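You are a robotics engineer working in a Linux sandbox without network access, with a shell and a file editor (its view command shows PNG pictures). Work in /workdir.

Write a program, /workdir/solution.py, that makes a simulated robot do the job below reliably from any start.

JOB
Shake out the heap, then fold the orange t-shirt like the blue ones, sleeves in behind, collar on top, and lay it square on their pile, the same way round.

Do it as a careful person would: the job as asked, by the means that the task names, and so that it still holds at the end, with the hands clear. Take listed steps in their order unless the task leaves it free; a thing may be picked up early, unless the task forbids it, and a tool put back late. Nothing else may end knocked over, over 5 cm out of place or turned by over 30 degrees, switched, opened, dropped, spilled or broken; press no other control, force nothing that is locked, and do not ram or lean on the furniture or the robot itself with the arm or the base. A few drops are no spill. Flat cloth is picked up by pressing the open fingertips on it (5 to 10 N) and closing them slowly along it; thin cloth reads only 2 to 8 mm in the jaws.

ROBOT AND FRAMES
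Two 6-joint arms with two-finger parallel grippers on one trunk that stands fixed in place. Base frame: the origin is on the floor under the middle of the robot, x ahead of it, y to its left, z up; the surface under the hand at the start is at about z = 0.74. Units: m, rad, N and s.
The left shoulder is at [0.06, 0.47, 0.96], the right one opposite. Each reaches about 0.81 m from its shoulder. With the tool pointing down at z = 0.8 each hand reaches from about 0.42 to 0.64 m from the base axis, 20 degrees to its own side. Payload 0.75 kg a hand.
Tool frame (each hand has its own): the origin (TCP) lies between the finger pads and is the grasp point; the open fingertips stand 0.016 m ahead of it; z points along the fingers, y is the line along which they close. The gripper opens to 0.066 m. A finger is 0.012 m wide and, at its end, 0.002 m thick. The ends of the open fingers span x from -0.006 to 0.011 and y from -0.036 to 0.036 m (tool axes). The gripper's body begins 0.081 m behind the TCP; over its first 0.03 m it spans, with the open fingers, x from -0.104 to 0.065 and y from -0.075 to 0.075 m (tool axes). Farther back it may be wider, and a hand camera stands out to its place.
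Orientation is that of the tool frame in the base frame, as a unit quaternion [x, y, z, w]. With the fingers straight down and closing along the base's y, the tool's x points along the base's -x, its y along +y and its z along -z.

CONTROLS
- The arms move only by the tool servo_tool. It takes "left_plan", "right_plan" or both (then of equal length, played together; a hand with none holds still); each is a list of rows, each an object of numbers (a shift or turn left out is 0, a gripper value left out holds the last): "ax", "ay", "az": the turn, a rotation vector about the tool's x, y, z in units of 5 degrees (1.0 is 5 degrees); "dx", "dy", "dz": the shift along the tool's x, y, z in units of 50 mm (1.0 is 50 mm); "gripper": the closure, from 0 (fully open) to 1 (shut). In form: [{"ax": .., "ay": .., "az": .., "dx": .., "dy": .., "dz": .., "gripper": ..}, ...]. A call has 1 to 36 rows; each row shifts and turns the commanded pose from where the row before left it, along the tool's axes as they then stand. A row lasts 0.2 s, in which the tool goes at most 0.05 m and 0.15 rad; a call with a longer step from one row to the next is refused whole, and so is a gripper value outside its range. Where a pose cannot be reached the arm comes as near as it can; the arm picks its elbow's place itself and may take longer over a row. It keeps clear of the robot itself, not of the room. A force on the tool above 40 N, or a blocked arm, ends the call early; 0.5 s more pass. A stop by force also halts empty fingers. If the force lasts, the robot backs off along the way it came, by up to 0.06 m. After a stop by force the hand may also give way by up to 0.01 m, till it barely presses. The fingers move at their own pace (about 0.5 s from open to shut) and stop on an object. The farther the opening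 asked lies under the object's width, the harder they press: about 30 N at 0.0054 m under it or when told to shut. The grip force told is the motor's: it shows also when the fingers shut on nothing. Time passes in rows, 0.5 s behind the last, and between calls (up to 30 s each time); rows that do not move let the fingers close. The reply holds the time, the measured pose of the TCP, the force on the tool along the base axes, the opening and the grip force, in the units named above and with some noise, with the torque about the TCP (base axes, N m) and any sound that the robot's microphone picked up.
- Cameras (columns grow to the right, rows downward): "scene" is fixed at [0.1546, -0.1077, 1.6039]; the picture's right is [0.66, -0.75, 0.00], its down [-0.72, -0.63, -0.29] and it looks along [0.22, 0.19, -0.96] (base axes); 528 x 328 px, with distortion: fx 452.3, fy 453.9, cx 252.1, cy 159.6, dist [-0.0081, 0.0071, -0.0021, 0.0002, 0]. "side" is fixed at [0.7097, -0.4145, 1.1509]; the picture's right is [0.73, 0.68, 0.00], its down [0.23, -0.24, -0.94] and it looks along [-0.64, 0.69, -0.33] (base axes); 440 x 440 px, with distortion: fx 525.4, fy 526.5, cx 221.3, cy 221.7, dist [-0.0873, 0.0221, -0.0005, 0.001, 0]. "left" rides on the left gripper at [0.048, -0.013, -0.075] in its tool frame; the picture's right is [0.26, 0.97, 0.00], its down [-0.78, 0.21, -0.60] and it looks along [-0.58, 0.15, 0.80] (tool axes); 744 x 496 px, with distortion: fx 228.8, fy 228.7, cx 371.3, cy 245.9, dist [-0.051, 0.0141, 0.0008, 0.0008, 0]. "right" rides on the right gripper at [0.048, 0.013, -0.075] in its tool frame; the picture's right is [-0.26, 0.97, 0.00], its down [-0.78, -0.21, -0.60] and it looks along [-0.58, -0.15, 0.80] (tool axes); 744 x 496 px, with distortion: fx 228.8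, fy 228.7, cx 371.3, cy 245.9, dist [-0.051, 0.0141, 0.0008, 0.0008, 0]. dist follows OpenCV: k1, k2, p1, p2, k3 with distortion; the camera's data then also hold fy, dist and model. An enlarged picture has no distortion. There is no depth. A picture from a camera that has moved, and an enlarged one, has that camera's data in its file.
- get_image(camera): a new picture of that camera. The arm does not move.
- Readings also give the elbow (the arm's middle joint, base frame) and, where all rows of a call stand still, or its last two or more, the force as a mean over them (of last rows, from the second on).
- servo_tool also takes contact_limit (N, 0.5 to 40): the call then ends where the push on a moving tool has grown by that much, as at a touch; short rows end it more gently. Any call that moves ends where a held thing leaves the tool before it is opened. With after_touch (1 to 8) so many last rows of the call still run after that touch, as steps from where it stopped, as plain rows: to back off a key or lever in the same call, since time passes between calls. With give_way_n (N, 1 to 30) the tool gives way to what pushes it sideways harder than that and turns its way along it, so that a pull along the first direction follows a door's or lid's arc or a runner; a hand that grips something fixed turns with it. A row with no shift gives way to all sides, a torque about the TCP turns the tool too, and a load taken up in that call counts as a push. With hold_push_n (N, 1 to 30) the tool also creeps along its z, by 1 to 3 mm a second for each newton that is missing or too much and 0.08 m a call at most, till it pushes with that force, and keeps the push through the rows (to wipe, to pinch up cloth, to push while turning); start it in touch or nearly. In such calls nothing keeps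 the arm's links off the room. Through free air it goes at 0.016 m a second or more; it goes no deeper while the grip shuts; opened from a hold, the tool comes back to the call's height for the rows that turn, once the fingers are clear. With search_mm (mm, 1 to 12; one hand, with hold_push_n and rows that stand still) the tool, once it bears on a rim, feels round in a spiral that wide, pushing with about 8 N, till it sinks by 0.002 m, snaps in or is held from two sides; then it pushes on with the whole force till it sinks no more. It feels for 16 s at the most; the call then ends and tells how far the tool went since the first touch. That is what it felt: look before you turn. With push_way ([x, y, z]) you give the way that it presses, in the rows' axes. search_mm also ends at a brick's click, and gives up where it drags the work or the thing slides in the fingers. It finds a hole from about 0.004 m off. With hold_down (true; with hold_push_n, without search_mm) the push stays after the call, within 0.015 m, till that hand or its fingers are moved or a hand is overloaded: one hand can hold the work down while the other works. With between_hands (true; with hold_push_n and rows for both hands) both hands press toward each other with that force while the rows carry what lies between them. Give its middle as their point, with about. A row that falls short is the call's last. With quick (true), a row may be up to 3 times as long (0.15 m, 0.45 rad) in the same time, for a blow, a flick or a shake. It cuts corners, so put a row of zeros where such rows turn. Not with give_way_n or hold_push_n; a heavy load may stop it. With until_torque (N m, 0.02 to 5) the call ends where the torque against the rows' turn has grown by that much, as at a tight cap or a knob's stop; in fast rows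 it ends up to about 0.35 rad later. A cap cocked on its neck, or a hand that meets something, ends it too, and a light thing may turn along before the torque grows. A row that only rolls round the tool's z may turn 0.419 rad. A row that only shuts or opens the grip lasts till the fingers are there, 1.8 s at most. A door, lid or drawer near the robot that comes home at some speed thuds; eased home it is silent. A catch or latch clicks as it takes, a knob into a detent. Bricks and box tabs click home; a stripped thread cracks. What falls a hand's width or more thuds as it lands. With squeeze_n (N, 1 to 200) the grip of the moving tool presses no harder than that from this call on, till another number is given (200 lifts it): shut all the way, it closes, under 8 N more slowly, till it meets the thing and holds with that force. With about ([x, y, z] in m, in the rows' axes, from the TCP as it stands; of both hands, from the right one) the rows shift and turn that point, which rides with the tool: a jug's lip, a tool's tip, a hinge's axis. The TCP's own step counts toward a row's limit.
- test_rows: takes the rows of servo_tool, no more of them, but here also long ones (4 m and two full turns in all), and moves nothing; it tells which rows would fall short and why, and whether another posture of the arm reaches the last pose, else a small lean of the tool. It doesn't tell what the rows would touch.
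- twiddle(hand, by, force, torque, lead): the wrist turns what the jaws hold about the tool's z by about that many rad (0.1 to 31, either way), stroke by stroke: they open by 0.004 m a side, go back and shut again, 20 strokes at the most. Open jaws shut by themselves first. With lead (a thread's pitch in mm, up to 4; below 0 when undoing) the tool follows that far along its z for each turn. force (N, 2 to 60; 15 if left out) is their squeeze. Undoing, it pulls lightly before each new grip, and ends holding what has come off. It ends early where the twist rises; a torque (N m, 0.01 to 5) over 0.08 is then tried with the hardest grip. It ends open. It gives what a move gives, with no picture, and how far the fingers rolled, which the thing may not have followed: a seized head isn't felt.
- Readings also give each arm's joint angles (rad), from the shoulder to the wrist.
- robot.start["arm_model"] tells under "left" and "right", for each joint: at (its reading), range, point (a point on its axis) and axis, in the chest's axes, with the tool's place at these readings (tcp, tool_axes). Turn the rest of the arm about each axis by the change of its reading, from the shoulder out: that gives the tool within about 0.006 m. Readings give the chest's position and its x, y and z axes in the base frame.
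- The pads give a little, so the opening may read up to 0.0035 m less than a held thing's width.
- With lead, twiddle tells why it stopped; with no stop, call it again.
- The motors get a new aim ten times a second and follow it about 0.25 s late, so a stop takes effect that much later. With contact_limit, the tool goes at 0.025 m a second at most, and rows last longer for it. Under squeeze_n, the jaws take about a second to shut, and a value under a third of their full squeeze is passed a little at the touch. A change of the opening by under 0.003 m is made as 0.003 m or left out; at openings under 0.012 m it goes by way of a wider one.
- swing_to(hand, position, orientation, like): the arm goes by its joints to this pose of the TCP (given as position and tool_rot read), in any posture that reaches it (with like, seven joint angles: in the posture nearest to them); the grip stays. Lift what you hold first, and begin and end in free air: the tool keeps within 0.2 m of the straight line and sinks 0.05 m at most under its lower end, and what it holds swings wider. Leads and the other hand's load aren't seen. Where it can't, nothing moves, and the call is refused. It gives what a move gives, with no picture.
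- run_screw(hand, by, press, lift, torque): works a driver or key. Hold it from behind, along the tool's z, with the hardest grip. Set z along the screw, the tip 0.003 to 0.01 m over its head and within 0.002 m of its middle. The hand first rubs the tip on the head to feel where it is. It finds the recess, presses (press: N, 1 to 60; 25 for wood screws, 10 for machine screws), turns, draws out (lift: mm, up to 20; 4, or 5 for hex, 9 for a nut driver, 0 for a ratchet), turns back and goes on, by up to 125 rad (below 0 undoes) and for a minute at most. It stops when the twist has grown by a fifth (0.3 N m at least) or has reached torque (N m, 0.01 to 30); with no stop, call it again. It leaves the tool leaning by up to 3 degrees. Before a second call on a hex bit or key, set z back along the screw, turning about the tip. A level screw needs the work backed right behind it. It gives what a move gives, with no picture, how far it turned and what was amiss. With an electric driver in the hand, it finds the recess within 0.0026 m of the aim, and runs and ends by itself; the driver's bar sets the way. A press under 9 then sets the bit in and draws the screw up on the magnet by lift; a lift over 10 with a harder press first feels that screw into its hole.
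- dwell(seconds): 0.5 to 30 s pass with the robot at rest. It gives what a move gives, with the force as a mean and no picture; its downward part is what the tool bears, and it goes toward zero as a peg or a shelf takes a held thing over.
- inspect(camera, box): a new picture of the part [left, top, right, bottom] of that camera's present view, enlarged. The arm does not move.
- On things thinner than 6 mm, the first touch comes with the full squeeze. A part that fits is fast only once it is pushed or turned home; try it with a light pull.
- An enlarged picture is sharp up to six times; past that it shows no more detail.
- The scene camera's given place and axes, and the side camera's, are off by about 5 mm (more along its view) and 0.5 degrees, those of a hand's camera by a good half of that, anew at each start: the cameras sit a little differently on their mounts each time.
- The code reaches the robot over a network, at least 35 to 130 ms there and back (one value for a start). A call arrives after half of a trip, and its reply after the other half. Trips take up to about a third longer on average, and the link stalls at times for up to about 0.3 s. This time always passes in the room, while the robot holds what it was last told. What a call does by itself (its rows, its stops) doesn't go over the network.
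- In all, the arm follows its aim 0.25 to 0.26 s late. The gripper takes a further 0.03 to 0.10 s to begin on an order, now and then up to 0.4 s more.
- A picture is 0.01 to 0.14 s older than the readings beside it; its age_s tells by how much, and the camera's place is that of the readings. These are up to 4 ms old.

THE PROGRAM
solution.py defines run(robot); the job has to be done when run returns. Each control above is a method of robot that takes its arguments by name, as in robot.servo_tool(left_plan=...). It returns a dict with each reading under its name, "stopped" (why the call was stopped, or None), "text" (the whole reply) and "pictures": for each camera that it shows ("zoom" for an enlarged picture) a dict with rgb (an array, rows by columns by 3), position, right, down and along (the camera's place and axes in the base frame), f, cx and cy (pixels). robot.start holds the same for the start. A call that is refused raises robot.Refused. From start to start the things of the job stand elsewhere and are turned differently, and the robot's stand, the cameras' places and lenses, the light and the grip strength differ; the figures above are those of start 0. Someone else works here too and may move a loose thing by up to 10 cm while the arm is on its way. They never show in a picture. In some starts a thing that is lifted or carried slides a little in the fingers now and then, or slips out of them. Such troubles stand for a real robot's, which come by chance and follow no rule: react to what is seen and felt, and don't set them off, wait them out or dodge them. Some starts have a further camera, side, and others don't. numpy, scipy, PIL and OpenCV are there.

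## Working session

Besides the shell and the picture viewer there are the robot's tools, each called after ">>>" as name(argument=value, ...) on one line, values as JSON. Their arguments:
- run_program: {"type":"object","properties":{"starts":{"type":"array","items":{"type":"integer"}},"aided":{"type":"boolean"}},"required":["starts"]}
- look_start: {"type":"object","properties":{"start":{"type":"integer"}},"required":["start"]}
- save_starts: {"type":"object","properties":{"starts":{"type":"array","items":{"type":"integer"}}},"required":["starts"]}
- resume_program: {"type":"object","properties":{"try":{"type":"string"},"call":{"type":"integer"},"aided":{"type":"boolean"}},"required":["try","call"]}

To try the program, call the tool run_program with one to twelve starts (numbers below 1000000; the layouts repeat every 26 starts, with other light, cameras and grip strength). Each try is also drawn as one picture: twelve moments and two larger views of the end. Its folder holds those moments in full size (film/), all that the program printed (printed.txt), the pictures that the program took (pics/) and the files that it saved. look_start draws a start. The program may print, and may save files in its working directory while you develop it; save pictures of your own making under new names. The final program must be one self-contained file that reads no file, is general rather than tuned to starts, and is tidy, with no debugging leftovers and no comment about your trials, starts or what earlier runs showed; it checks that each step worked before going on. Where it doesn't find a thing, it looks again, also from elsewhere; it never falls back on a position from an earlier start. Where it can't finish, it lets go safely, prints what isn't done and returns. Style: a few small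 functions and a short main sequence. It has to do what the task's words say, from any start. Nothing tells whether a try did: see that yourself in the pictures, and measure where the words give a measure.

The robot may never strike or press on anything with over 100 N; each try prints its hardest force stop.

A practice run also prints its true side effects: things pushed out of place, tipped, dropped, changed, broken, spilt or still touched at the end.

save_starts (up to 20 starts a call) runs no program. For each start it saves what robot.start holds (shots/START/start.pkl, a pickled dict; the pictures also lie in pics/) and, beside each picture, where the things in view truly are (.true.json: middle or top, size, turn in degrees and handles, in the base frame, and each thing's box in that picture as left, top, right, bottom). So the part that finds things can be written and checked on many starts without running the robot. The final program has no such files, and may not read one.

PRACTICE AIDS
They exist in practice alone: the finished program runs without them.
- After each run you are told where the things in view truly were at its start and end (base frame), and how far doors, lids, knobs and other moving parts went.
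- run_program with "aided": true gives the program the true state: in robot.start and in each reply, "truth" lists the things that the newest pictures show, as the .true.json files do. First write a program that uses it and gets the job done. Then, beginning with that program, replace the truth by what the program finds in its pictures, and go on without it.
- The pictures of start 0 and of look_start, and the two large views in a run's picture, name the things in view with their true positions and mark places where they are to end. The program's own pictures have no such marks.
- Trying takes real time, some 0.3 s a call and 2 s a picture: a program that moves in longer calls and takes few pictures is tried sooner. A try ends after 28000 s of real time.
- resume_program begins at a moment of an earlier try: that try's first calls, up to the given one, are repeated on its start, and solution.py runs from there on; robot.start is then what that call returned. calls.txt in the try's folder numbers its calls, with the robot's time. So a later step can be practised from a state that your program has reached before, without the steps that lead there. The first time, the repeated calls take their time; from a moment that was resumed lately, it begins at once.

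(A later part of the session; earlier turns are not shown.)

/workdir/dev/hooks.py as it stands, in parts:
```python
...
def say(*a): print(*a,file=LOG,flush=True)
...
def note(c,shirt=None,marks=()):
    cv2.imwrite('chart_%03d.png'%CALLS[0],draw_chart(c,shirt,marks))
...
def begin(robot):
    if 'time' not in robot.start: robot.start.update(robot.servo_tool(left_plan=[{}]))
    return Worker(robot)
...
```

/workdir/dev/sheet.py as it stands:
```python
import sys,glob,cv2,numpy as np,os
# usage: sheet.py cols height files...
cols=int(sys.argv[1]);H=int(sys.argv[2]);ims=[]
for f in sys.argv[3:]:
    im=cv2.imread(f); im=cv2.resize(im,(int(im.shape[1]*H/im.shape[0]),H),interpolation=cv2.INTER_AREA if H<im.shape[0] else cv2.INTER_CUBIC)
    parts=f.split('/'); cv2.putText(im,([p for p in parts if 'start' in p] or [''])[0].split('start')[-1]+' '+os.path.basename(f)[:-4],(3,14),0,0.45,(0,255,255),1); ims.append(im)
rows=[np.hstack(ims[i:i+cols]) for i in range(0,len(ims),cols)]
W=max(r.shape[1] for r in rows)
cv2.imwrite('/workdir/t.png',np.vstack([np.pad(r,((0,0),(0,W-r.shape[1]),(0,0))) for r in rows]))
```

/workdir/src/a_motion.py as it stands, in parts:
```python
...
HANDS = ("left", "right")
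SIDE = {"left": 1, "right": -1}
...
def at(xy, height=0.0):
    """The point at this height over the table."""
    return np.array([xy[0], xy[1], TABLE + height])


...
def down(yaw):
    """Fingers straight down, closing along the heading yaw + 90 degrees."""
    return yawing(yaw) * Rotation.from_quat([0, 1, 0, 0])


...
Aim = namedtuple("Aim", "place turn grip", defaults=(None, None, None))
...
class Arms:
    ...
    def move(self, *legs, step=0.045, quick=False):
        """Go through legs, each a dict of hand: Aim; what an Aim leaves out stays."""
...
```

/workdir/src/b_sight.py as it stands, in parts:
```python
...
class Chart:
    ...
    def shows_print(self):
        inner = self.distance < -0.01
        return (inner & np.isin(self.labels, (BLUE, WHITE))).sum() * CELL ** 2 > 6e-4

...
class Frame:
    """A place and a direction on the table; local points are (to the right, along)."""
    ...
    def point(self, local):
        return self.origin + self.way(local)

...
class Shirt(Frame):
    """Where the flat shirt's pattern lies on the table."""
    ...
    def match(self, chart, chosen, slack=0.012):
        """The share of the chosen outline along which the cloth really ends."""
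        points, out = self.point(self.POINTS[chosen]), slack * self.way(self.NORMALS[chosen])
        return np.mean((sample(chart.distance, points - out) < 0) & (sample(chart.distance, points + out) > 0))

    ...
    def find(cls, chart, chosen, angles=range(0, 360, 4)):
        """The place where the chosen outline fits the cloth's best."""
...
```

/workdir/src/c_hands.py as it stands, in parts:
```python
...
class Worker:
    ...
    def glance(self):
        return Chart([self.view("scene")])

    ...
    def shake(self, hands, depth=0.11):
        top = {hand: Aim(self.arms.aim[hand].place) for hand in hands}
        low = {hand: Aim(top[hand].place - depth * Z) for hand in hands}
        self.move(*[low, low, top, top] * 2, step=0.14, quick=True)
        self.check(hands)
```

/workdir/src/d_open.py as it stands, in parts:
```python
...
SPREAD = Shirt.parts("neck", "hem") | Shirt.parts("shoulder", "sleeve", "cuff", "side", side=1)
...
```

View /workdir/t.png

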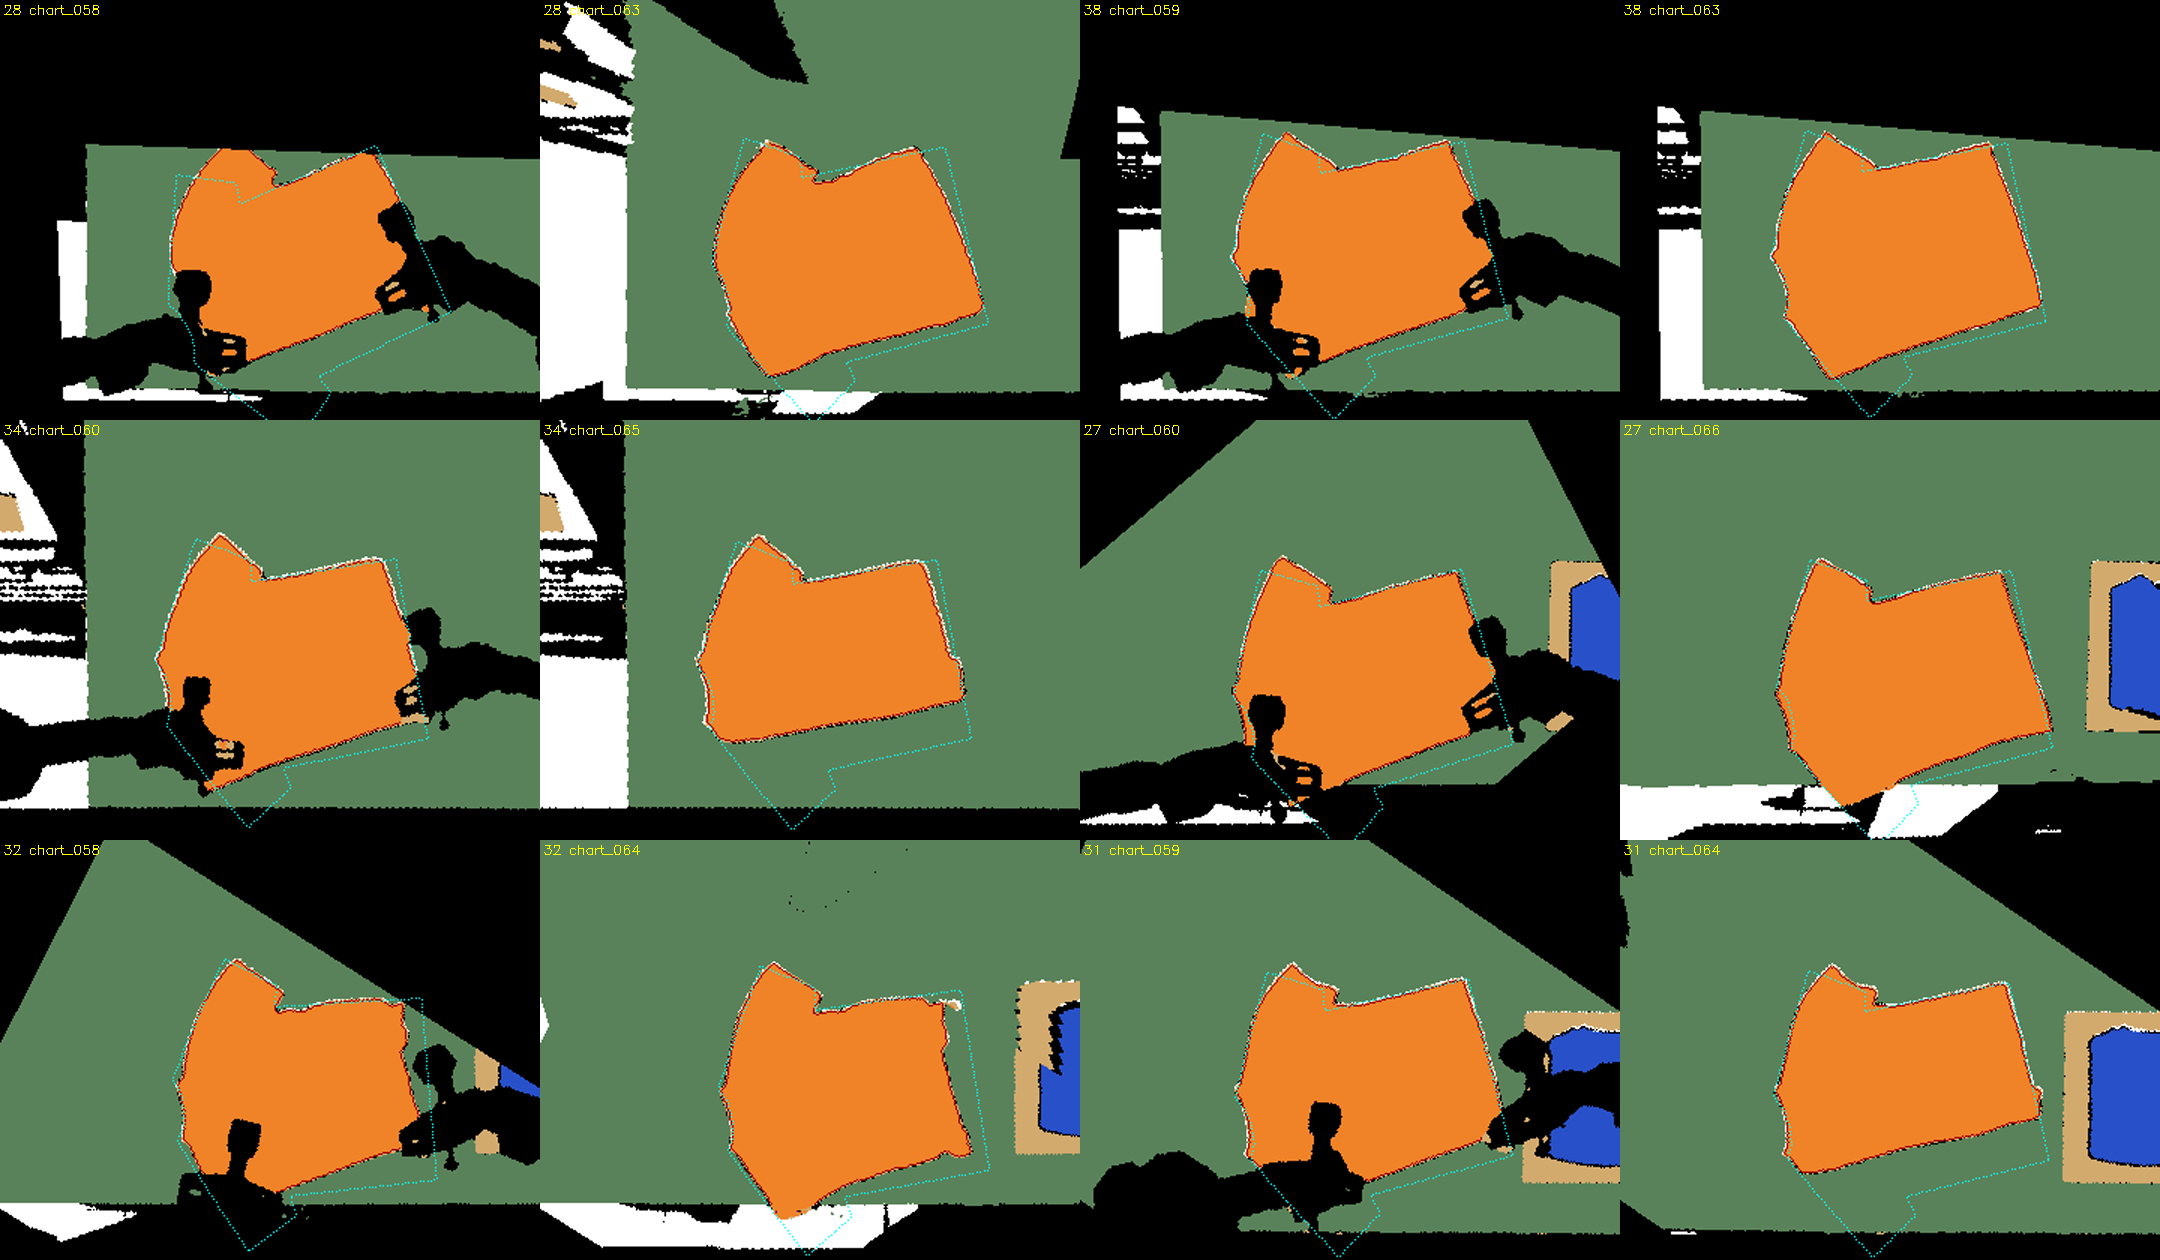

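```bash
cd /workdir; for s in 28 38 34 27 32 31; do ls runs/049_start$s/pics | tr '\n' ' '; echo; done; sed -n 50,70p runs/049_start28/calls.txt
```

```text
000_left.json 000_left.png 000_right.json 000_right.png 000_scene.json 000_scene.png 000_side.json 000_side.png 002_scene.json 002_scene.png 003_scene.json 003_scene.png 006_left.json 006_left.png 015_scene.json 015_scene.png 018_right.json 018_right.png 031_scene.json 031_scene.png 034_left.json 034_left.png 051_scene.json 051_scene.png 052_left.json 052_left.png 055_left.json 055_left.png 070_scene.json 070_scene.png 074_scene.json 074_scene.png 075_right.json 075_right.png 078_left.json 078_left.png 079_right.json 079_right.png 093_scene.json 093_scene.png 097_scene.json 097_scene.png 098_right.json 098_right.png 101_left.json 101_left.png 102_right.json 102_right.png 117_scene.json 117_scene.png 
000_left.json 000_left.png 000_right.json 000_right.png 000_scene.json 000_scene.png 000_side.json 000_side.png 002_scene.json 002_scene.png 003_scene.json 003_scene.png 006_left.json 006_left.png 015_scene.json 015_scene.png 018_right.json 018_right.png 031_scene.json 031_scene.png 034_left.json 034_left.png 051_scene.json 051_scene.png 052_left.json 052_left.png 055_left.json 055_left.png 070_scene.json 070_scene.png 074_scene.json 074_scene.png 077_left.json 077_left.png 078_right.json 078_right.png 092_scene.json 092_scene.png 096_scene.json 096_scene.png 099_left.json 099_left.png 100_right.json 100_right.png 114_scene.json 114_scene.png 
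000_left.json 000_left.png 000_right.json 000_right.png 000_scene.json 000_scene.png 000_side.json 000_side.png 002_scene.json 002_scene.png 003_scene.json 003_scene.png 006_left.json 006_left.png 015_scene.json 015_scene.png 018_right.json 018_right.png 031_scene.json 031_scene.png 034_left.json 034_left.png 052_scene.json 052_scene.png 053_left.json 053_left.png 056_left.json 056_left.png 071_scene.json 071_scene.png 077_scene.json 077_scene.png 081_scene.json 081_scene.png 084_left.json 084_left.png 085_right.json 085_right.png 099_scene.json 099_scene.png 105_scene.json 105_scene.png 109_scene.json 109_scene.png 112_left.json 112_left.png 113_right.json 113_right.png 125_scene.json 125_scene.png 
000_left.json 000_left.png 000_right.json 000_right.png 000_scene.json 000_scene.png 000_side.json 000_side.png 002_scene.json 002_scene.png 003_scene.json 003_scene.png 006_left.json 006_left.png 015_scene.json 015_scene.png 018_right.json 018_right.png 031_scene.json 031_scene.png 034_left.json 034_left.png 052_scene.json 052_scene.png 053_left.json 053_left.png 056_left.json 056_left.png 072_scene.json 072_scene.png 077_scene.json 077_scene.png 078_left.json 078_left.png 079_right.json 079_right.png 082_left.json 082_left.png 083_right.json 083_right.png 098_scene.json 098_scene.png 102_scene.json 102_scene.png 103_left.json 103_left.png 104_right.json 104_right.png 107_left.json 107_left.png 108_right.json 108_right.png 120_scene.json 120_scene.png 125_scene.json 125_scene.png 128_left.json 128_left.png 129_right.json 129_right.png 132_scene.json 132_scene.png 137_scene.json 137_scene.png 145_scene.json 145_scene.png 146_right.json 146_right.png 147_left.json 147_left.png 150_left.json 150_left.png 151_right.json 151_right.png 166_scene.json 166_scene.png 171_scene.json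 171_scene.png 174_right.json 174_right.png 175_scene.json 175_scene.png 178_right.json 178_right.png 181_right.json 181_right.png 184_right.json 184_right.png 192_scene.json 192_scene.png 195_right.json 195_right.png 206_right.json 206_right.png 209_right.json 209_right.png 
000_left.json 000_left.png 000_right.json 000_right.png 000_scene.json 000_scene.png 000_side.json 000_side.png 002_scene.json 002_scene.png 003_scene.json 003_scene.png 006_left.json 006_left.png 015_scene.json 015_scene.png 018_right.json 018_right.png 031_scene.json 031_scene.png 034_left.json 034_left.png 051_scene.json 051_scene.png 052_left.json 052_left.png 055_left.json 055_left.png 069_scene.json 069_scene.png 073_scene.json 073_scene.png 074_left.json 074_left.png 075_right.json 075_right.png 078_left.json 078_left.png 079_right.json 079_right.png 095_scene.json 095_scene.png 099_scene.json 099_scene.png 100_left.json 100_left.png 101_right.json 101_right.png 104_left.json 104_left.png 105_right.json 105_right.png 119_scene.json 119_scene.png 124_scene.json 124_scene.png 125_right.json 125_right.png 128_left.json 128_left.png 129_right.json 129_right.png 132_scene.json 132_scene.png 138_scene.json 138_scene.png 146_scene.json 146_scene.png 147_right.json 147_right.png 148_left.json 148_left.png 151_left.json 151_left.png 155_scene.json 155_scene.png 156_right.json 156_right.png 157_left.json 157_left.png 160_left.json 160_left.png 164_scene.json 164_scene.png 165_right.json 165_right.png 166_left.json 166_left.png 169_left.json 169_left.png 
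000_left.json 000_left.png 000_right.json 000_right.png 000_scene.json 000_scene.png 000_side.json 000_side.png 002_scene.json 002_scene.png 003_scene.json 003_scene.png 006_left.json 006_left.png 015_scene.json 015_scene.png 018_right.json 018_right.png 031_scene.json 031_scene.png 034_left.json 034_left.png 052_scene.json 052_scene.png 053_left.json 053_left.png 056_left.json 056_left.png 070_scene.json 070_scene.png 076_scene.json 076_scene.png 079_left.json 079_left.png 080_right.json 080_right.png 084_scene.json 084_scene.png 090_scene.json 090_scene.png 098_scene.json 098_scene.png 101_left.json 101_left.png 102_right.json 102_right.png 109_scene.json 109_scene.png 112_left.json 112_left.png 113_right.json 113_right.png 121_scene.json 121_scene.png 124_left.json 124_left.png 125_right.json 125_right.png 
50 74.6 s servo_tool
51 77.6 s servo_tool
52 78.6 s servo_tool
53 79.4 s servo_tool
54 80.2 s servo_tool
55 81.0 s servo_tool
56 83.2 s servo_tool
57 90.5 s servo_tool
58 90.6 s get_image
59 91.9 s servo_tool
60 93.1 s servo_tool
61 95.1 s servo_tool
62 95.2 s get_image
63 95.4 s get_image
64 97.5 s servo_tool
65 98.8 s servo_tool
66 98.9 s get_image
67 99.1 s get_image
68 100.5 s servo_tool
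69 102.2 s servo_tool
70 103.2 s servo_tool
```

```bash
cd /workdir; ./zoom 520 3 runs/049_start28/pics/074_scene.png runs/049_start38/pics/074_scene.png runs/049_start34/pics/077_scene.png runs/049_start27/pics/077_scene.png runs/049_start32/pics/073_scene.png runs/049_start31/pics/076_scene.png runs/049_start28/pics/075_right.png runs/049_start27/pics/079_right.png runs/049_start32/pics/075_right.png
```

```text
(no output)
```

View /workdir/t.png

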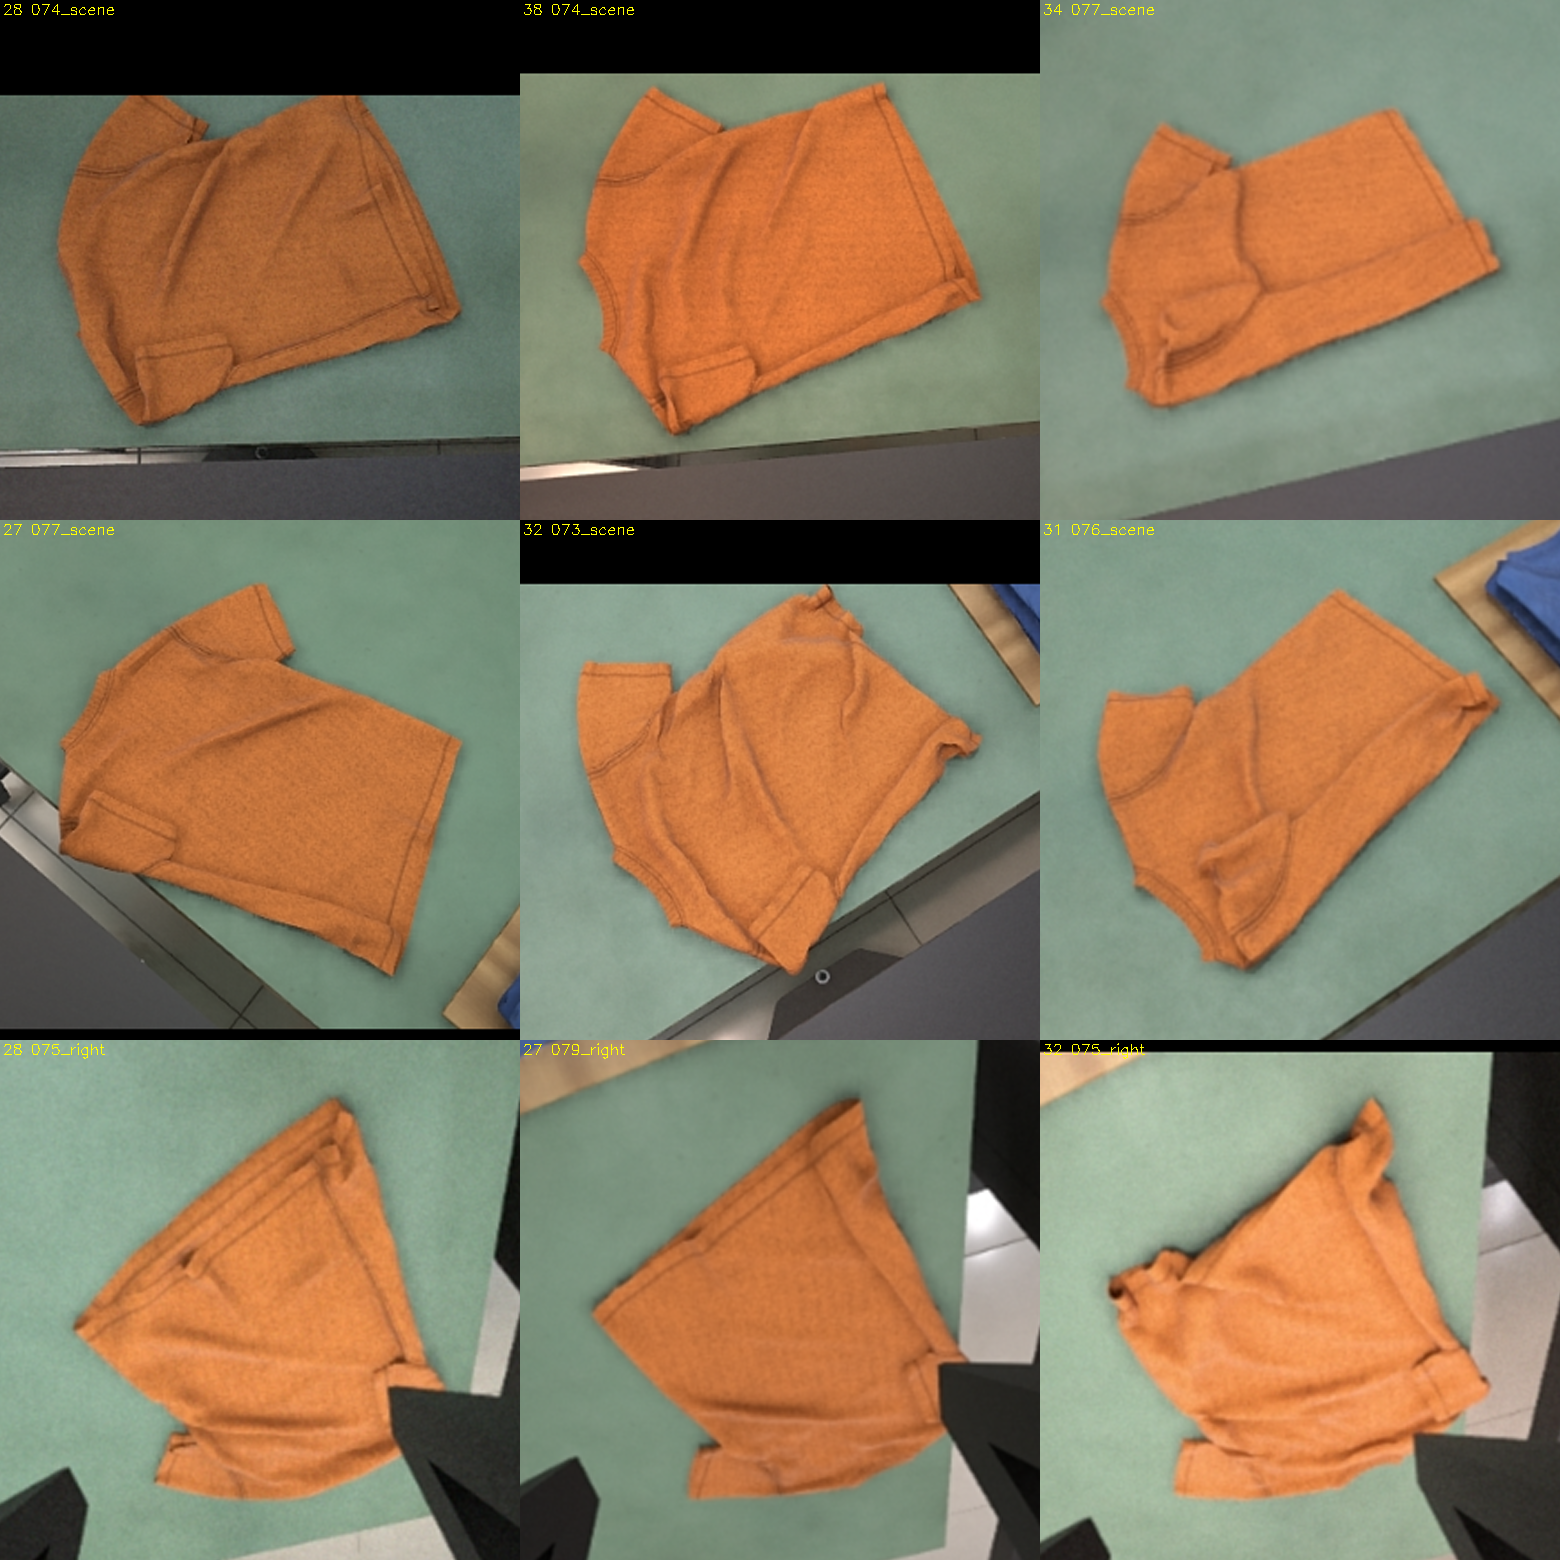

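```bash
cd /workdir; for s in 27 35 37; do ls runs/049_start$s/pics/*scene.png | tail -7 | xargs -n1 basename | tr '\n' ' '; echo; done; F=""; for s in 27 35 37; do F="$F $(ls runs/049_start$s/pics/*scene.png | tail -6 | sed -n '1p;2p;3p;4p;6p')"; done; ./zoom 380 5 $F; cp t.png t1.png; python3 dev/sheet.py 3 450 runs/049_start27/top_184.png runs/049_start35/top_142.png runs/049_start37/top_155.png; ls runs/049_start3[57]/top*
```

```text
132_scene.png 137_scene.png 145_scene.png 166_scene.png 171_scene.png 175_scene.png 192_scene.png 
086_scene.png 092_scene.png 100_scene.png 122_scene.png 128_scene.png 132_scene.png 149_scene.png 
089_scene.png 097_scene.png 111_scene.png 132_scene.png 138_scene.png 143_scene.png 160_scene.png 
runs/049_start35/top_122.png
runs/049_start35/top_142.png
runs/049_start37/top_133.png
runs/049_start37/top_155.png
```

View /workdir/t1.png

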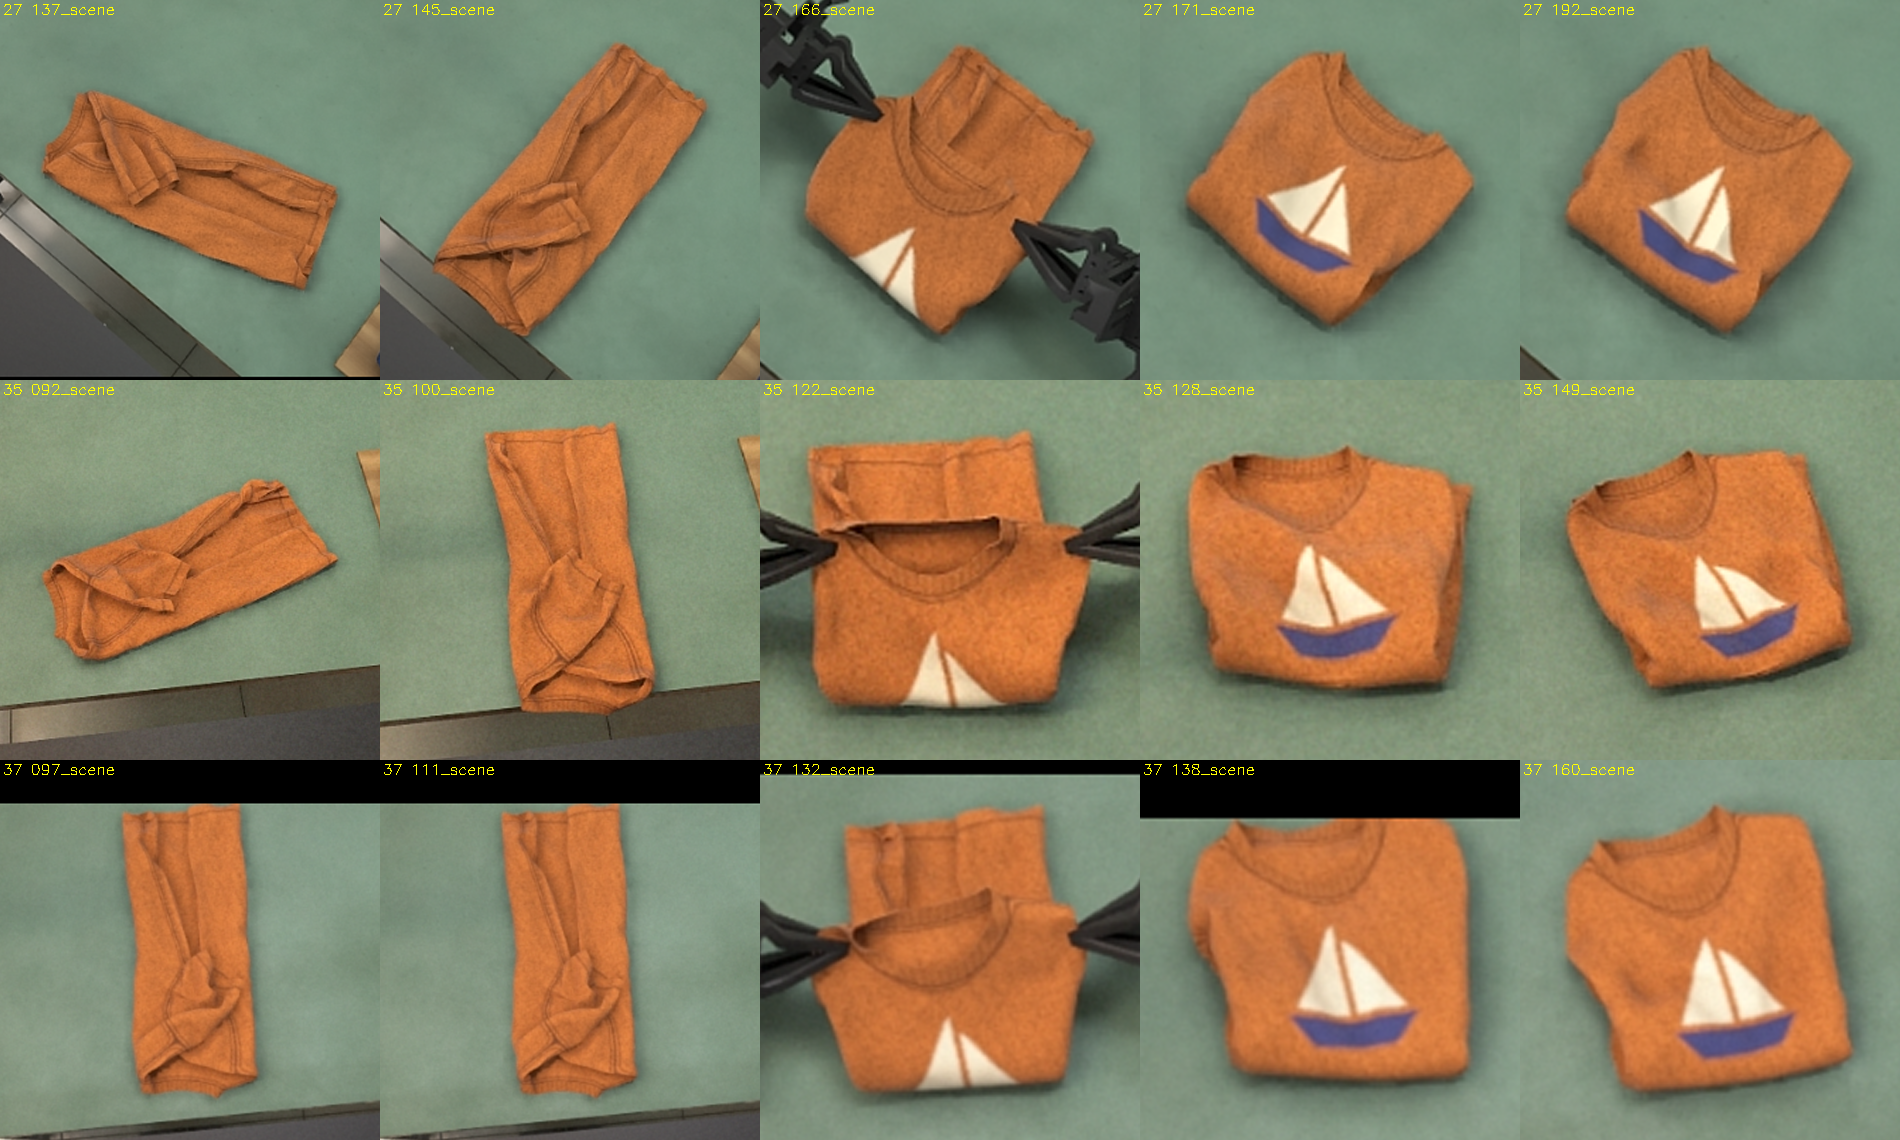

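View /workdir/t.png

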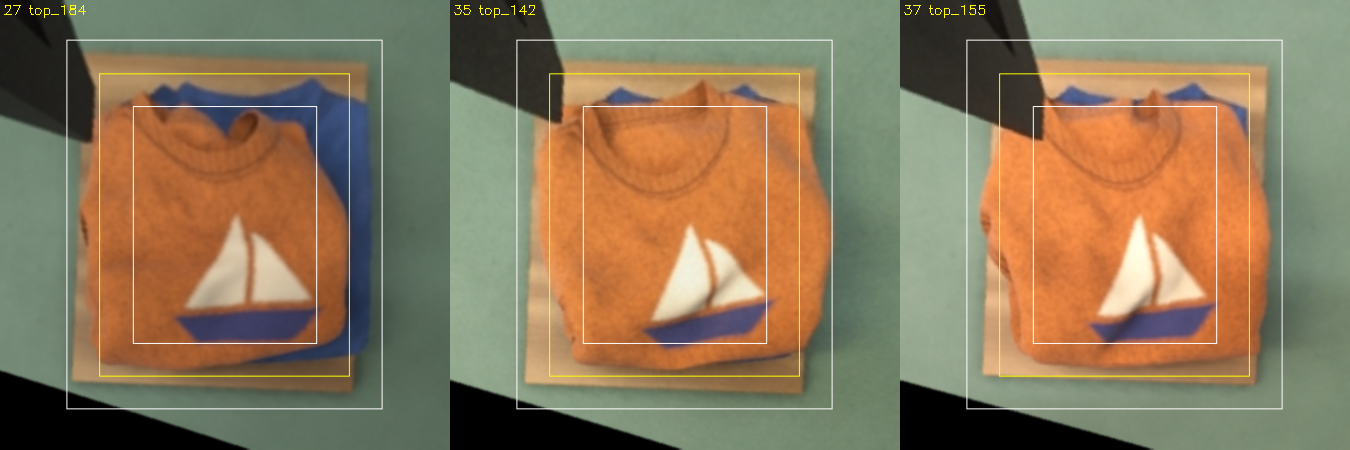

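```bash
cd /workdir; ls shots/0 shots/0/pics 2>/dev/null; cat $(ls shots/0/pics/*scene*true.json shots/0/*scene*true.json 2>/dev/null | head -1); echo; cat runs/049_start37/printed.txt | head; ls runs/049_start37/film
```

```text
shots/0:
pics
start.pkl

shots/0/pics:
000_left.json
000_left.png
000_left.true.json
000_right.json
000_right.png
000_right.true.json
000_scene.json
000_scene.png
000_scene.true.json
000_side.json
000_side.png
000_side.true.json
{"time_s": 0.0, "things": [{"name": "orange t-shirt", "centre": [0.346, -0.042, 0.774], "corners": [[0.24, -0.015, 0.753], [0.328, -0.15, 0.749], [0.446, -0.074, 0.742], [0.278, 0.066, 0.745]], "top_z": 0.86, "own_corners": [[0.277, -0.037, 0.742], [0.333, -0.042, 0.741], [0.367, -0.138, 0.741], [0.293, 0.044, 0.745]], "lies_open": 0.21, "neck": [0.437, -0.055, 0.742], "box": [224, 155, 344, 240]}]}
00_0s.png
01_8s.png
02_31s.png
03_48s.png
04_71s.png
05_88s.png
06_102s.png
07_117s.png
08_142s.png
09_163s.png
10_182s.png
11_208s.png
```

View /workdir/runs/049_start37/film.png

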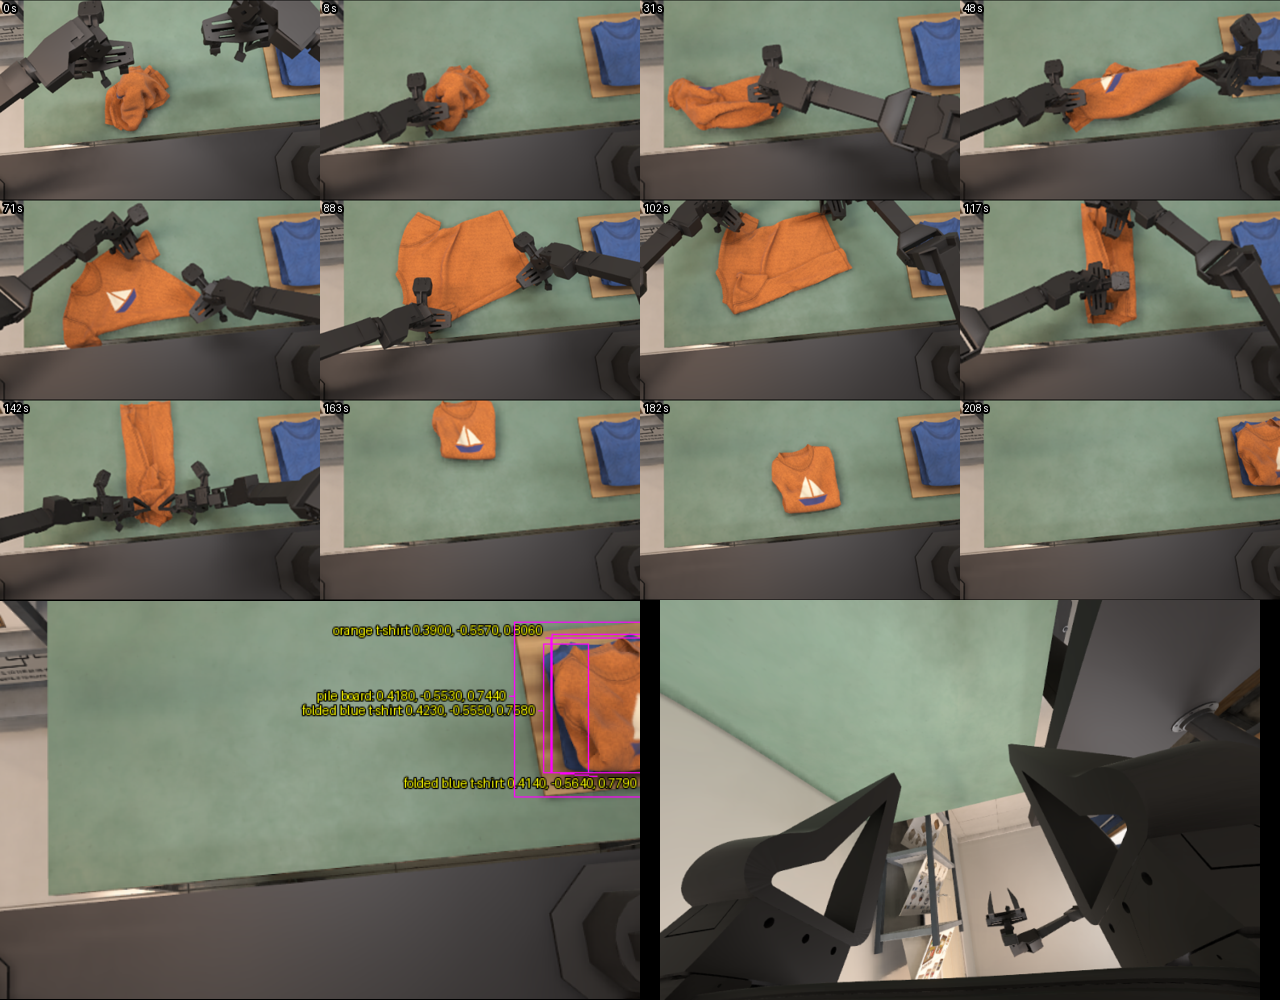

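```bash
cd /workdir; sed -E 's/ F=\[[^]]*\]//g' runs/049_start38/log.txt | sed -n 34,70p | cut -c1-170; sed -E 's/ F=\[[^]]*\]//g' runs/049_start28/log.txt | sed -n 42,66p | cut -c1-170; cat dev/p3.py dev/p4.py dev/c1.py
```

```text
35 [stretch<shake_out] t=52.8 l:[0.503, 0.251, 1.172] e=[3, -3, -8] o=2.5 r:[0.502, -0.188, 1.174] e=[2, 7, -6] o=3.2 
36 [stretch<shake_out] t=53.6 l:[0.502, 0.262, 1.172] e=[2, -5, -8] o=2.5 r:[0.501, -0.199, 1.173] e=[1, 8, -7] o=3.2 
37 [stretch<shake_out] t=54.4 l:[0.501, 0.272, 1.173] e=[1, -8, -7] o=2.5 r:[0.501, -0.209, 1.174] e=[1, 11, -6] o=3.2 
38 [stretch<shake_out] t=55.1 l:[0.5, 0.28, 1.173] e=[0, -13, -7] o=2.5 r:[0.499, -0.217, 1.173] e=[-1, 16, -7] o=3.6 
39 [shake_out<steps] t=59.9 l:[0.263, 0.268, 0.785] e=[3, -6, 5] o=2.5 r:[0.266, -0.21, 0.787] e=[6, 4, 7] o=3.2 
40 [let_go<shake_out] t=60.8 l:[0.262, 0.27, 0.783] e=[2, -4, 3] o=46.4 
41 [let_go<shake_out] t=62.0 l:[0.256, 0.275, 0.866] e=[-4, 1, -4] o=46.4 
STEP lay_flat 41 t=62
42 [retire<survey] t=63.6 l:[0.44, 0.36, 1.151] e=[0, 0, 1] o=65.9 
  survey: area 0.082 print True blind 1 cam {'left': [-2.1, -0.8, 1.3], 'right': [0.0, 0.0, 0.0]} real 484
  ok: the shirt has not fallen open 0.84
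  ok: the right hand has not got the hem's corner [-0.007  0.018]
45 [pinch<take_flank] t=65.7 l:[0.474, 0.045, 0.884] e=[-4, 2, -2] o=40.0 
46 [pinch<take_flank] t=66.8 l:[0.481, 0.04, 0.807] e=[1, -1, 6] o=40.0 
  edge shift left -2 spot [0.492 0.041] lean 6 off 0
48 [pinch<take_flank] t=68.3 l:[0.48, 0.037, 0.755] e=[1, 1, 8] o=40.0 
49 [shut<pinch] t=69.8 l:[0.48, 0.031, 0.756] e=[1, -5, 4] o=2.2 
50 [rise<take_flank] t=70.8 l:[0.474, 0.037, 0.814] e=[-5, 1, -19] o=2.2 r:[0.261, -0.219, 0.857] e=[1, -6, -3] o=3.2 
51 [spread<lay_flat] t=74.0 l:[0.436, 0.082, 1.229] e=[1, -4, -9] o=2.2 r:[0.486, -0.186, 1.182] e=[2, 5, -8] o=3.2 
52 [stretch<spread] t=74.8 l:[0.435, 0.094, 1.234] e=[2, -4, -7] o=2.2 r:[0.49, -0.198, 1.181] e=[4, 5, -7] o=3.2 
53 [stretch<spread] t=75.5 l:[0.433, 0.107, 1.237] e=[2, -3, -5] o=2.2 r:[0.492, -0.211, 1.179] e=[3, 5, -7] o=3.2 
54 [stretch<spread] t=76.3 l:[0.43, 0.119, 1.239] e=[2, -4, -6] o=2.2 r:[0.493, -0.222, 1.177] e=[3, 6, -6] o=3.2 
55 [stretch<spread] t=77.0 l:[0.427, 0.128, 1.239] e=[1, -7, -7] o=2.2 r:[0.492, -0.23, 1.176] e=[0, 11, -5] o=3.2 
56 [stretch<spread] t=77.8 l:[0.422, 0.136, 1.24] e=[-2, -12, -9] o=2.2 r:[0.491, -0.235, 1.175] e=[-4, 19, -4] o=3.2 
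57 [shake<spread] t=79.9 l:[0.418, 0.14, 1.246] e=[-6, -9, -2] o=2.2 r:[0.486, -0.236, 1.182] e=[-9, 17, 3] o=3.2 
58 [spread<lay_flat] t=87.5 l:[0.246, 0.094, 0.772] e=[4, -8, 7] o=2.2 r:[0.355, -0.259, 0.764] e=[0, 4, -1] o=3.2 
spread [ 0.466 -0.228] 104 0.54 False
TROUBLE the shirt does not lie flat on its face
60 [let_go<release] t=88.8 l:[0.243, 0.097, 0.77] e=[2, -4, 5] o=65.9 r:[0.354, -0.264, 0.763] e=[0, 0, -2] o=65.9 
61 [let_go<release] t=90.0 l:[0.239, 0.104, 0.849] e=[-2, 2, -6] o=65.9 r:[0.352, -0.266, 0.849] e=[-3, -3, -6] o=65.9 
STEP lay_flat 61 t=90
62 [retire<survey] t=91.9 l:[0.441, 0.363, 1.148] e=[1, 3, -2] o=65.9 r:[0.44, -0.362, 1.15] e=[0, -2, 0] o=65.9 
  survey: area 0.125 print False blind 0 cam {'left': [-2.1, -0.8, 1.3], 'right': [0.0, 0.0, 0.0]} real 664
  ok: the shirt has not fallen open 0.848
64 [pinch<take_flank] t=94.1 l:[0.561, 0.135, 0.886] e=[-2, 0, -1] o=39.6 r:[0.584, -0.179, 0.884] e=[-3, -2, -2] o=40.0 
65 [pinch<take_flank] t=95.3 l:[0.567, 0.132, 0.806] e=[0, -3, 5] o=39.6 r:[0.591, -0.175, 0.806] e=[2, -3, 4] o=40.0 
  edge shift left -6 spot [0.578 0.143] lean 9 off 0
42 [retire<survey] t=66.3 l:[0.441, 0.366, 1.148] e=[1, 6, -2] o=65.5 
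  survey: area 0.084 print True blind -1 cam {'left': [-2.1, 0.7, 1.1], 'right': [0.0, 0.0, 0.0]} real 550
  ok: the shirt has not fallen open 0.784
  ok: the right hand has not got the hem's corner [0.    0.038]
45 [pinch<take_flank] t=68.7 l:[0.489, 0.02, 0.887] e=[0, -5, 3] o=39.5 
46 [pinch<take_flank] t=69.9 l:[0.494, 0.016, 0.806] e=[2, -2, 6] o=39.5 
  edge shift left 1 spot [0.511 0.005] lean 18 off 0
48 [pinch<take_flank] t=71.5 l:[0.499, 0.008, 0.758] e=[1, 1, 10] o=39.5 
49 [shut<pinch] t=73.1 l:[0.498, 0.004, 0.759] e=[0, -4, 6] o=4.4 
50 [rise<take_flank] t=74.6 l:[0.492, 0.007, 0.817] e=[-5, 0, -16] o=2.9 r:[0.258, -0.208, 0.856] e=[-3, -5, -4] o=3.1 
51 [spread<lay_flat] t=77.6 l:[0.436, 0.084, 1.234] e=[1, -1, -4] o=2.9 r:[0.483, -0.187, 1.176] e=[-1, 4, -14] o=3.1 
52 [stretch<spread] t=78.6 l:[0.434, 0.097, 1.237] e=[1, -1, -3] o=2.9 r:[0.488, -0.198, 1.179] e=[2, 5, -9] o=3.1 
53 [stretch<spread] t=79.4 l:[0.433, 0.109, 1.239] e=[2, -1, -3] o=2.9 r:[0.49, -0.209, 1.178] e=[2, 7, -8] o=3.1 
54 [stretch<spread] t=80.2 l:[0.428, 0.119, 1.239] e=[0, -4, -5] o=2.9 r:[0.49, -0.218, 1.177] e=[-1, 11, -7] o=3.1 
55 [stretch<spread] t=81.0 l:[0.424, 0.128, 1.24] e=[-2, -8, -6] o=2.9 r:[0.488, -0.223, 1.175] e=[-5, 18, -6] o=3.1 
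56 [shake<spread] t=83.2 l:[0.418, 0.134, 1.245] e=[-9, -2, -1] o=2.9 r:[0.484, -0.225, 1.183] e=[-9, 16, 2] o=3.1 
57 [spread<lay_flat] t=90.5 l:[0.246, 0.082, 0.767] e=[2, -9, 2] o=2.9 r:[0.353, -0.25, 0.765] e=[0, 4, 0] o=3.1 
spread [ 0.467 -0.24 ] 114 0.39 False
TROUBLE the shirt does not lie flat on its face
59 [let_go<release] t=91.9 l:[0.244, 0.087, 0.765] e=[0, -4, 0] o=65.8 r:[0.354, -0.255, 0.765] e=[1, -1, 0] o=66.0 
60 [let_go<release] t=93.1 l:[0.242, 0.093, 0.848] e=[-2, 1, -7] o=65.8 r:[0.351, -0.257, 0.85] e=[-2, -4, -5] o=66.0 
STEP lay_flat 60 t=93
61 [retire<survey] t=95.1 l:[0.435, 0.362, 1.148] e=[-5, 2, -2] o=65.8 r:[0.44, -0.364, 1.146] e=[0, -4, -4] o=66.0 
  survey: area 0.121 print False blind 0 cam {'left': [-2.1, 0.7, 1.1], 'right': [-1.9, 1.2, 0.4]} real 744
  ok: the shirt has not fallen open 0.728
def run(robot):
    w=begin(robot); w.near_edge=0.195
    steps(w,2,Shirt([0.47,-0.24],np.radians(103)),90)
def run(robot):
    w=begin(robot); w.near_edge=0.195; worker=w
    chart, packet = find_packet(worker, Frame([0,0],0))
    pile=find_pile(w); say('PILE',box(pile))
    spot = chart.edge(packet.point([packet.width / 2, 0]), packet.across)
    worker.scoop({"right": Grasp(spot, packet.across, scooping(-packet.across))},depth=0.052)
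    carry(worker,packet,pile)
    review(w,pile)
def carry(worker,packet,pile):
    start = pile.local(worker.arms.aim["right"].place[:2])
    end = packet.width / 2 - 0.03
    def leg(across, along, height, tilt=56):
        return {"right": Aim(at(pile.point([across, along]), height), scooping(-pile.across,tilt))}
    edge = -pile.width / 2
    worker.move(leg(start[0] + 0.02, start[1], 0.05, 45), leg(edge - 0.15, 0, 0.07, 38), leg(edge - 0.07, 0, 0.07, 38), step=0.022)
    worker.move(leg(edge - 0.02, 0, 0.11, 50), leg(edge + 0.02, 0, 0.12), step=0.022)
    worker.view('right')
    worker.move(leg(edge + 0.06, 0, 0.105), leg(edge + 0.09, 0, 0.082), step=0.022)
    worker.view('right')
    worker.move(leg(end + 0.015, 0, 0.072), leg(end, 0, 0.068), step=0.022)
    worker.check(["right"])
    worker.view('right')
    worker.slip_out({"right": pile.across})
```

```bash
cd /workdir; cat > dev/q1.py <<'EOF'
def spread2(worker, taut, slack=0.004, lead0=0.048, drag=0.0, shake=0.05, shift=0.0):
    bed = Frame([max(0.49, worker.near_edge + 0.215), -0.225+shift], np.radians(100))
    def both(across, height, hanging=1.0, along=0.0):
        lead = {"left": lead0, "right": 0.0}
        return {hand: Aim(at(bed.point([across - {"left":0.048,"right":0}[hand] * (1 - hanging), along + 0.175 + SIDE[hand] * width / 2]),
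                             height + lead[hand] * hanging), down(bed.angle - np.pi / 2 - 0.3 * SIDE[hand])) for hand in HANDS}
    width = taut - slack
    worker.move(both(0.0, 0.45))
    if shake: worker.shake(HANDS, shake)
    worker.move(both(0.26, 0.42), both(0.25, 0.36), both(0.14, 0.22), both(0.0, 0.10, 0.5), both(-0.08, 0.045, 0),
                both(-0.12, 0.025, 0), both(-0.14, 0.025, 0, -drag), step=0.04)
    chart = worker.glance()
    shirt = Shirt.find(chart, SPREAD, range(80, 124, 4))
    say('spread',slack,lead0,drag,shirt.origin.round(3),round(np.degrees(shirt.angle)),round(shirt.match(chart,SPREAD),2),chart.shows_print()); note(chart,shirt)
def run(robot):
    w=begin(robot); w.near_edge=0.1975
    for h in HANDS: w.arms.aim[h]=w.arms.aim[h]
    taut=0.386
    spread2(w,taut,0.03)
    spread2(w,taut,0.05)
    spread2(w,taut,0.03,0.0)
    spread2(w,taut,0.03,0.048,0.08,shift=0.05)
    spread2(w,taut,0.004,0.048,0.08,shift=0.05)
    spread2(w,taut,0.03,-0.04)
EOF
./mk dev/q1.py
```

```text
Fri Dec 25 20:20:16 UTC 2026
```

>>> resume_program(try="049_start38", call=56)

```text
start 38: the program crashed; ended at 121 s after 14 calls; force stops 0; side effects: try tee is still touched; picture: runs/050_start38/film.png
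truly, at the start (base frame, m): orange t-shirt middle [0.347, -0.173, 0.774], its own corners (two of the hem, then the upper outer ends) [[0.277, -0.174, 0.742], [0.334, -0.174, 0.741], [0.375, -0.267, 0.741], [0.287, -0.092, 0.745]], the middle of its top edge [0.439, -0.179, 0.742], 21% lying open; folded blue t-shirt middle [0.419, -0.616, 0.779], turned -89.0 degrees; folded blue t-shirt middle [0.429, -0.612, 0.758], turned -92.0 degrees; pile board middle [0.425, -0.611, 0.744], turned -90.0 degrees
truly, at the end (base frame, m): orange t-shirt middle [0.45, 0.038, 1.052], its own corners (two of the hem, then the upper outer ends) [[0.491, -0.149, 0.899], [0.492, -0.183, 1.181], [0.466, 0.183, 1.246], [0.431, 0.105, 0.82]], the middle of its top edge [0.386, 0.213, 1.045], 15% lying open
Traceback (most recent call last):
  File "solution.py", line 1114, in run
    spread2(w,taut,0.03,0.048,0.08,shift=0.05)
    ~~~~~~~^^^^^^^^^^^^^^^^^^^^^^^^^^^^^^^^^^^
  File "solution.py", line 1102, in spread2
    worker.move(both(0.26, 0.42), both(0.25, 0.36), both(0.14, 0.22), both(0.0, 0.10, 0.5), both(-0.08, 0.045, 0),
    ~~~~~~~~~~~^^^^^^^^^^^^^^^^^^^^^^^^^^^^^^^^^^^^^^^^^^^^^^^^^^^^^^^^^^^^^^^^^^^^^^^^^^^^^^^^^^^^^^^^^^^^^^^^^^^
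  File "solution.py", line 201, in move
    pose = {hand: aim._replace(turn=within_reach(hand, aim.place, aim.turn)) for hand, aim in pose.items()}
                                    ~~~~~~~~~~~~^^^^^^^^^^^^^^^^^^^^^^^^^^^
  File "solution.py", line 108, in within_reach
    raise Trouble(f"the {hand} hand cannot reach {np.round(place, 2)}")
<run_path>.Trouble: the right hand cannot reach [ 0.75 -0.13  1.16]
```

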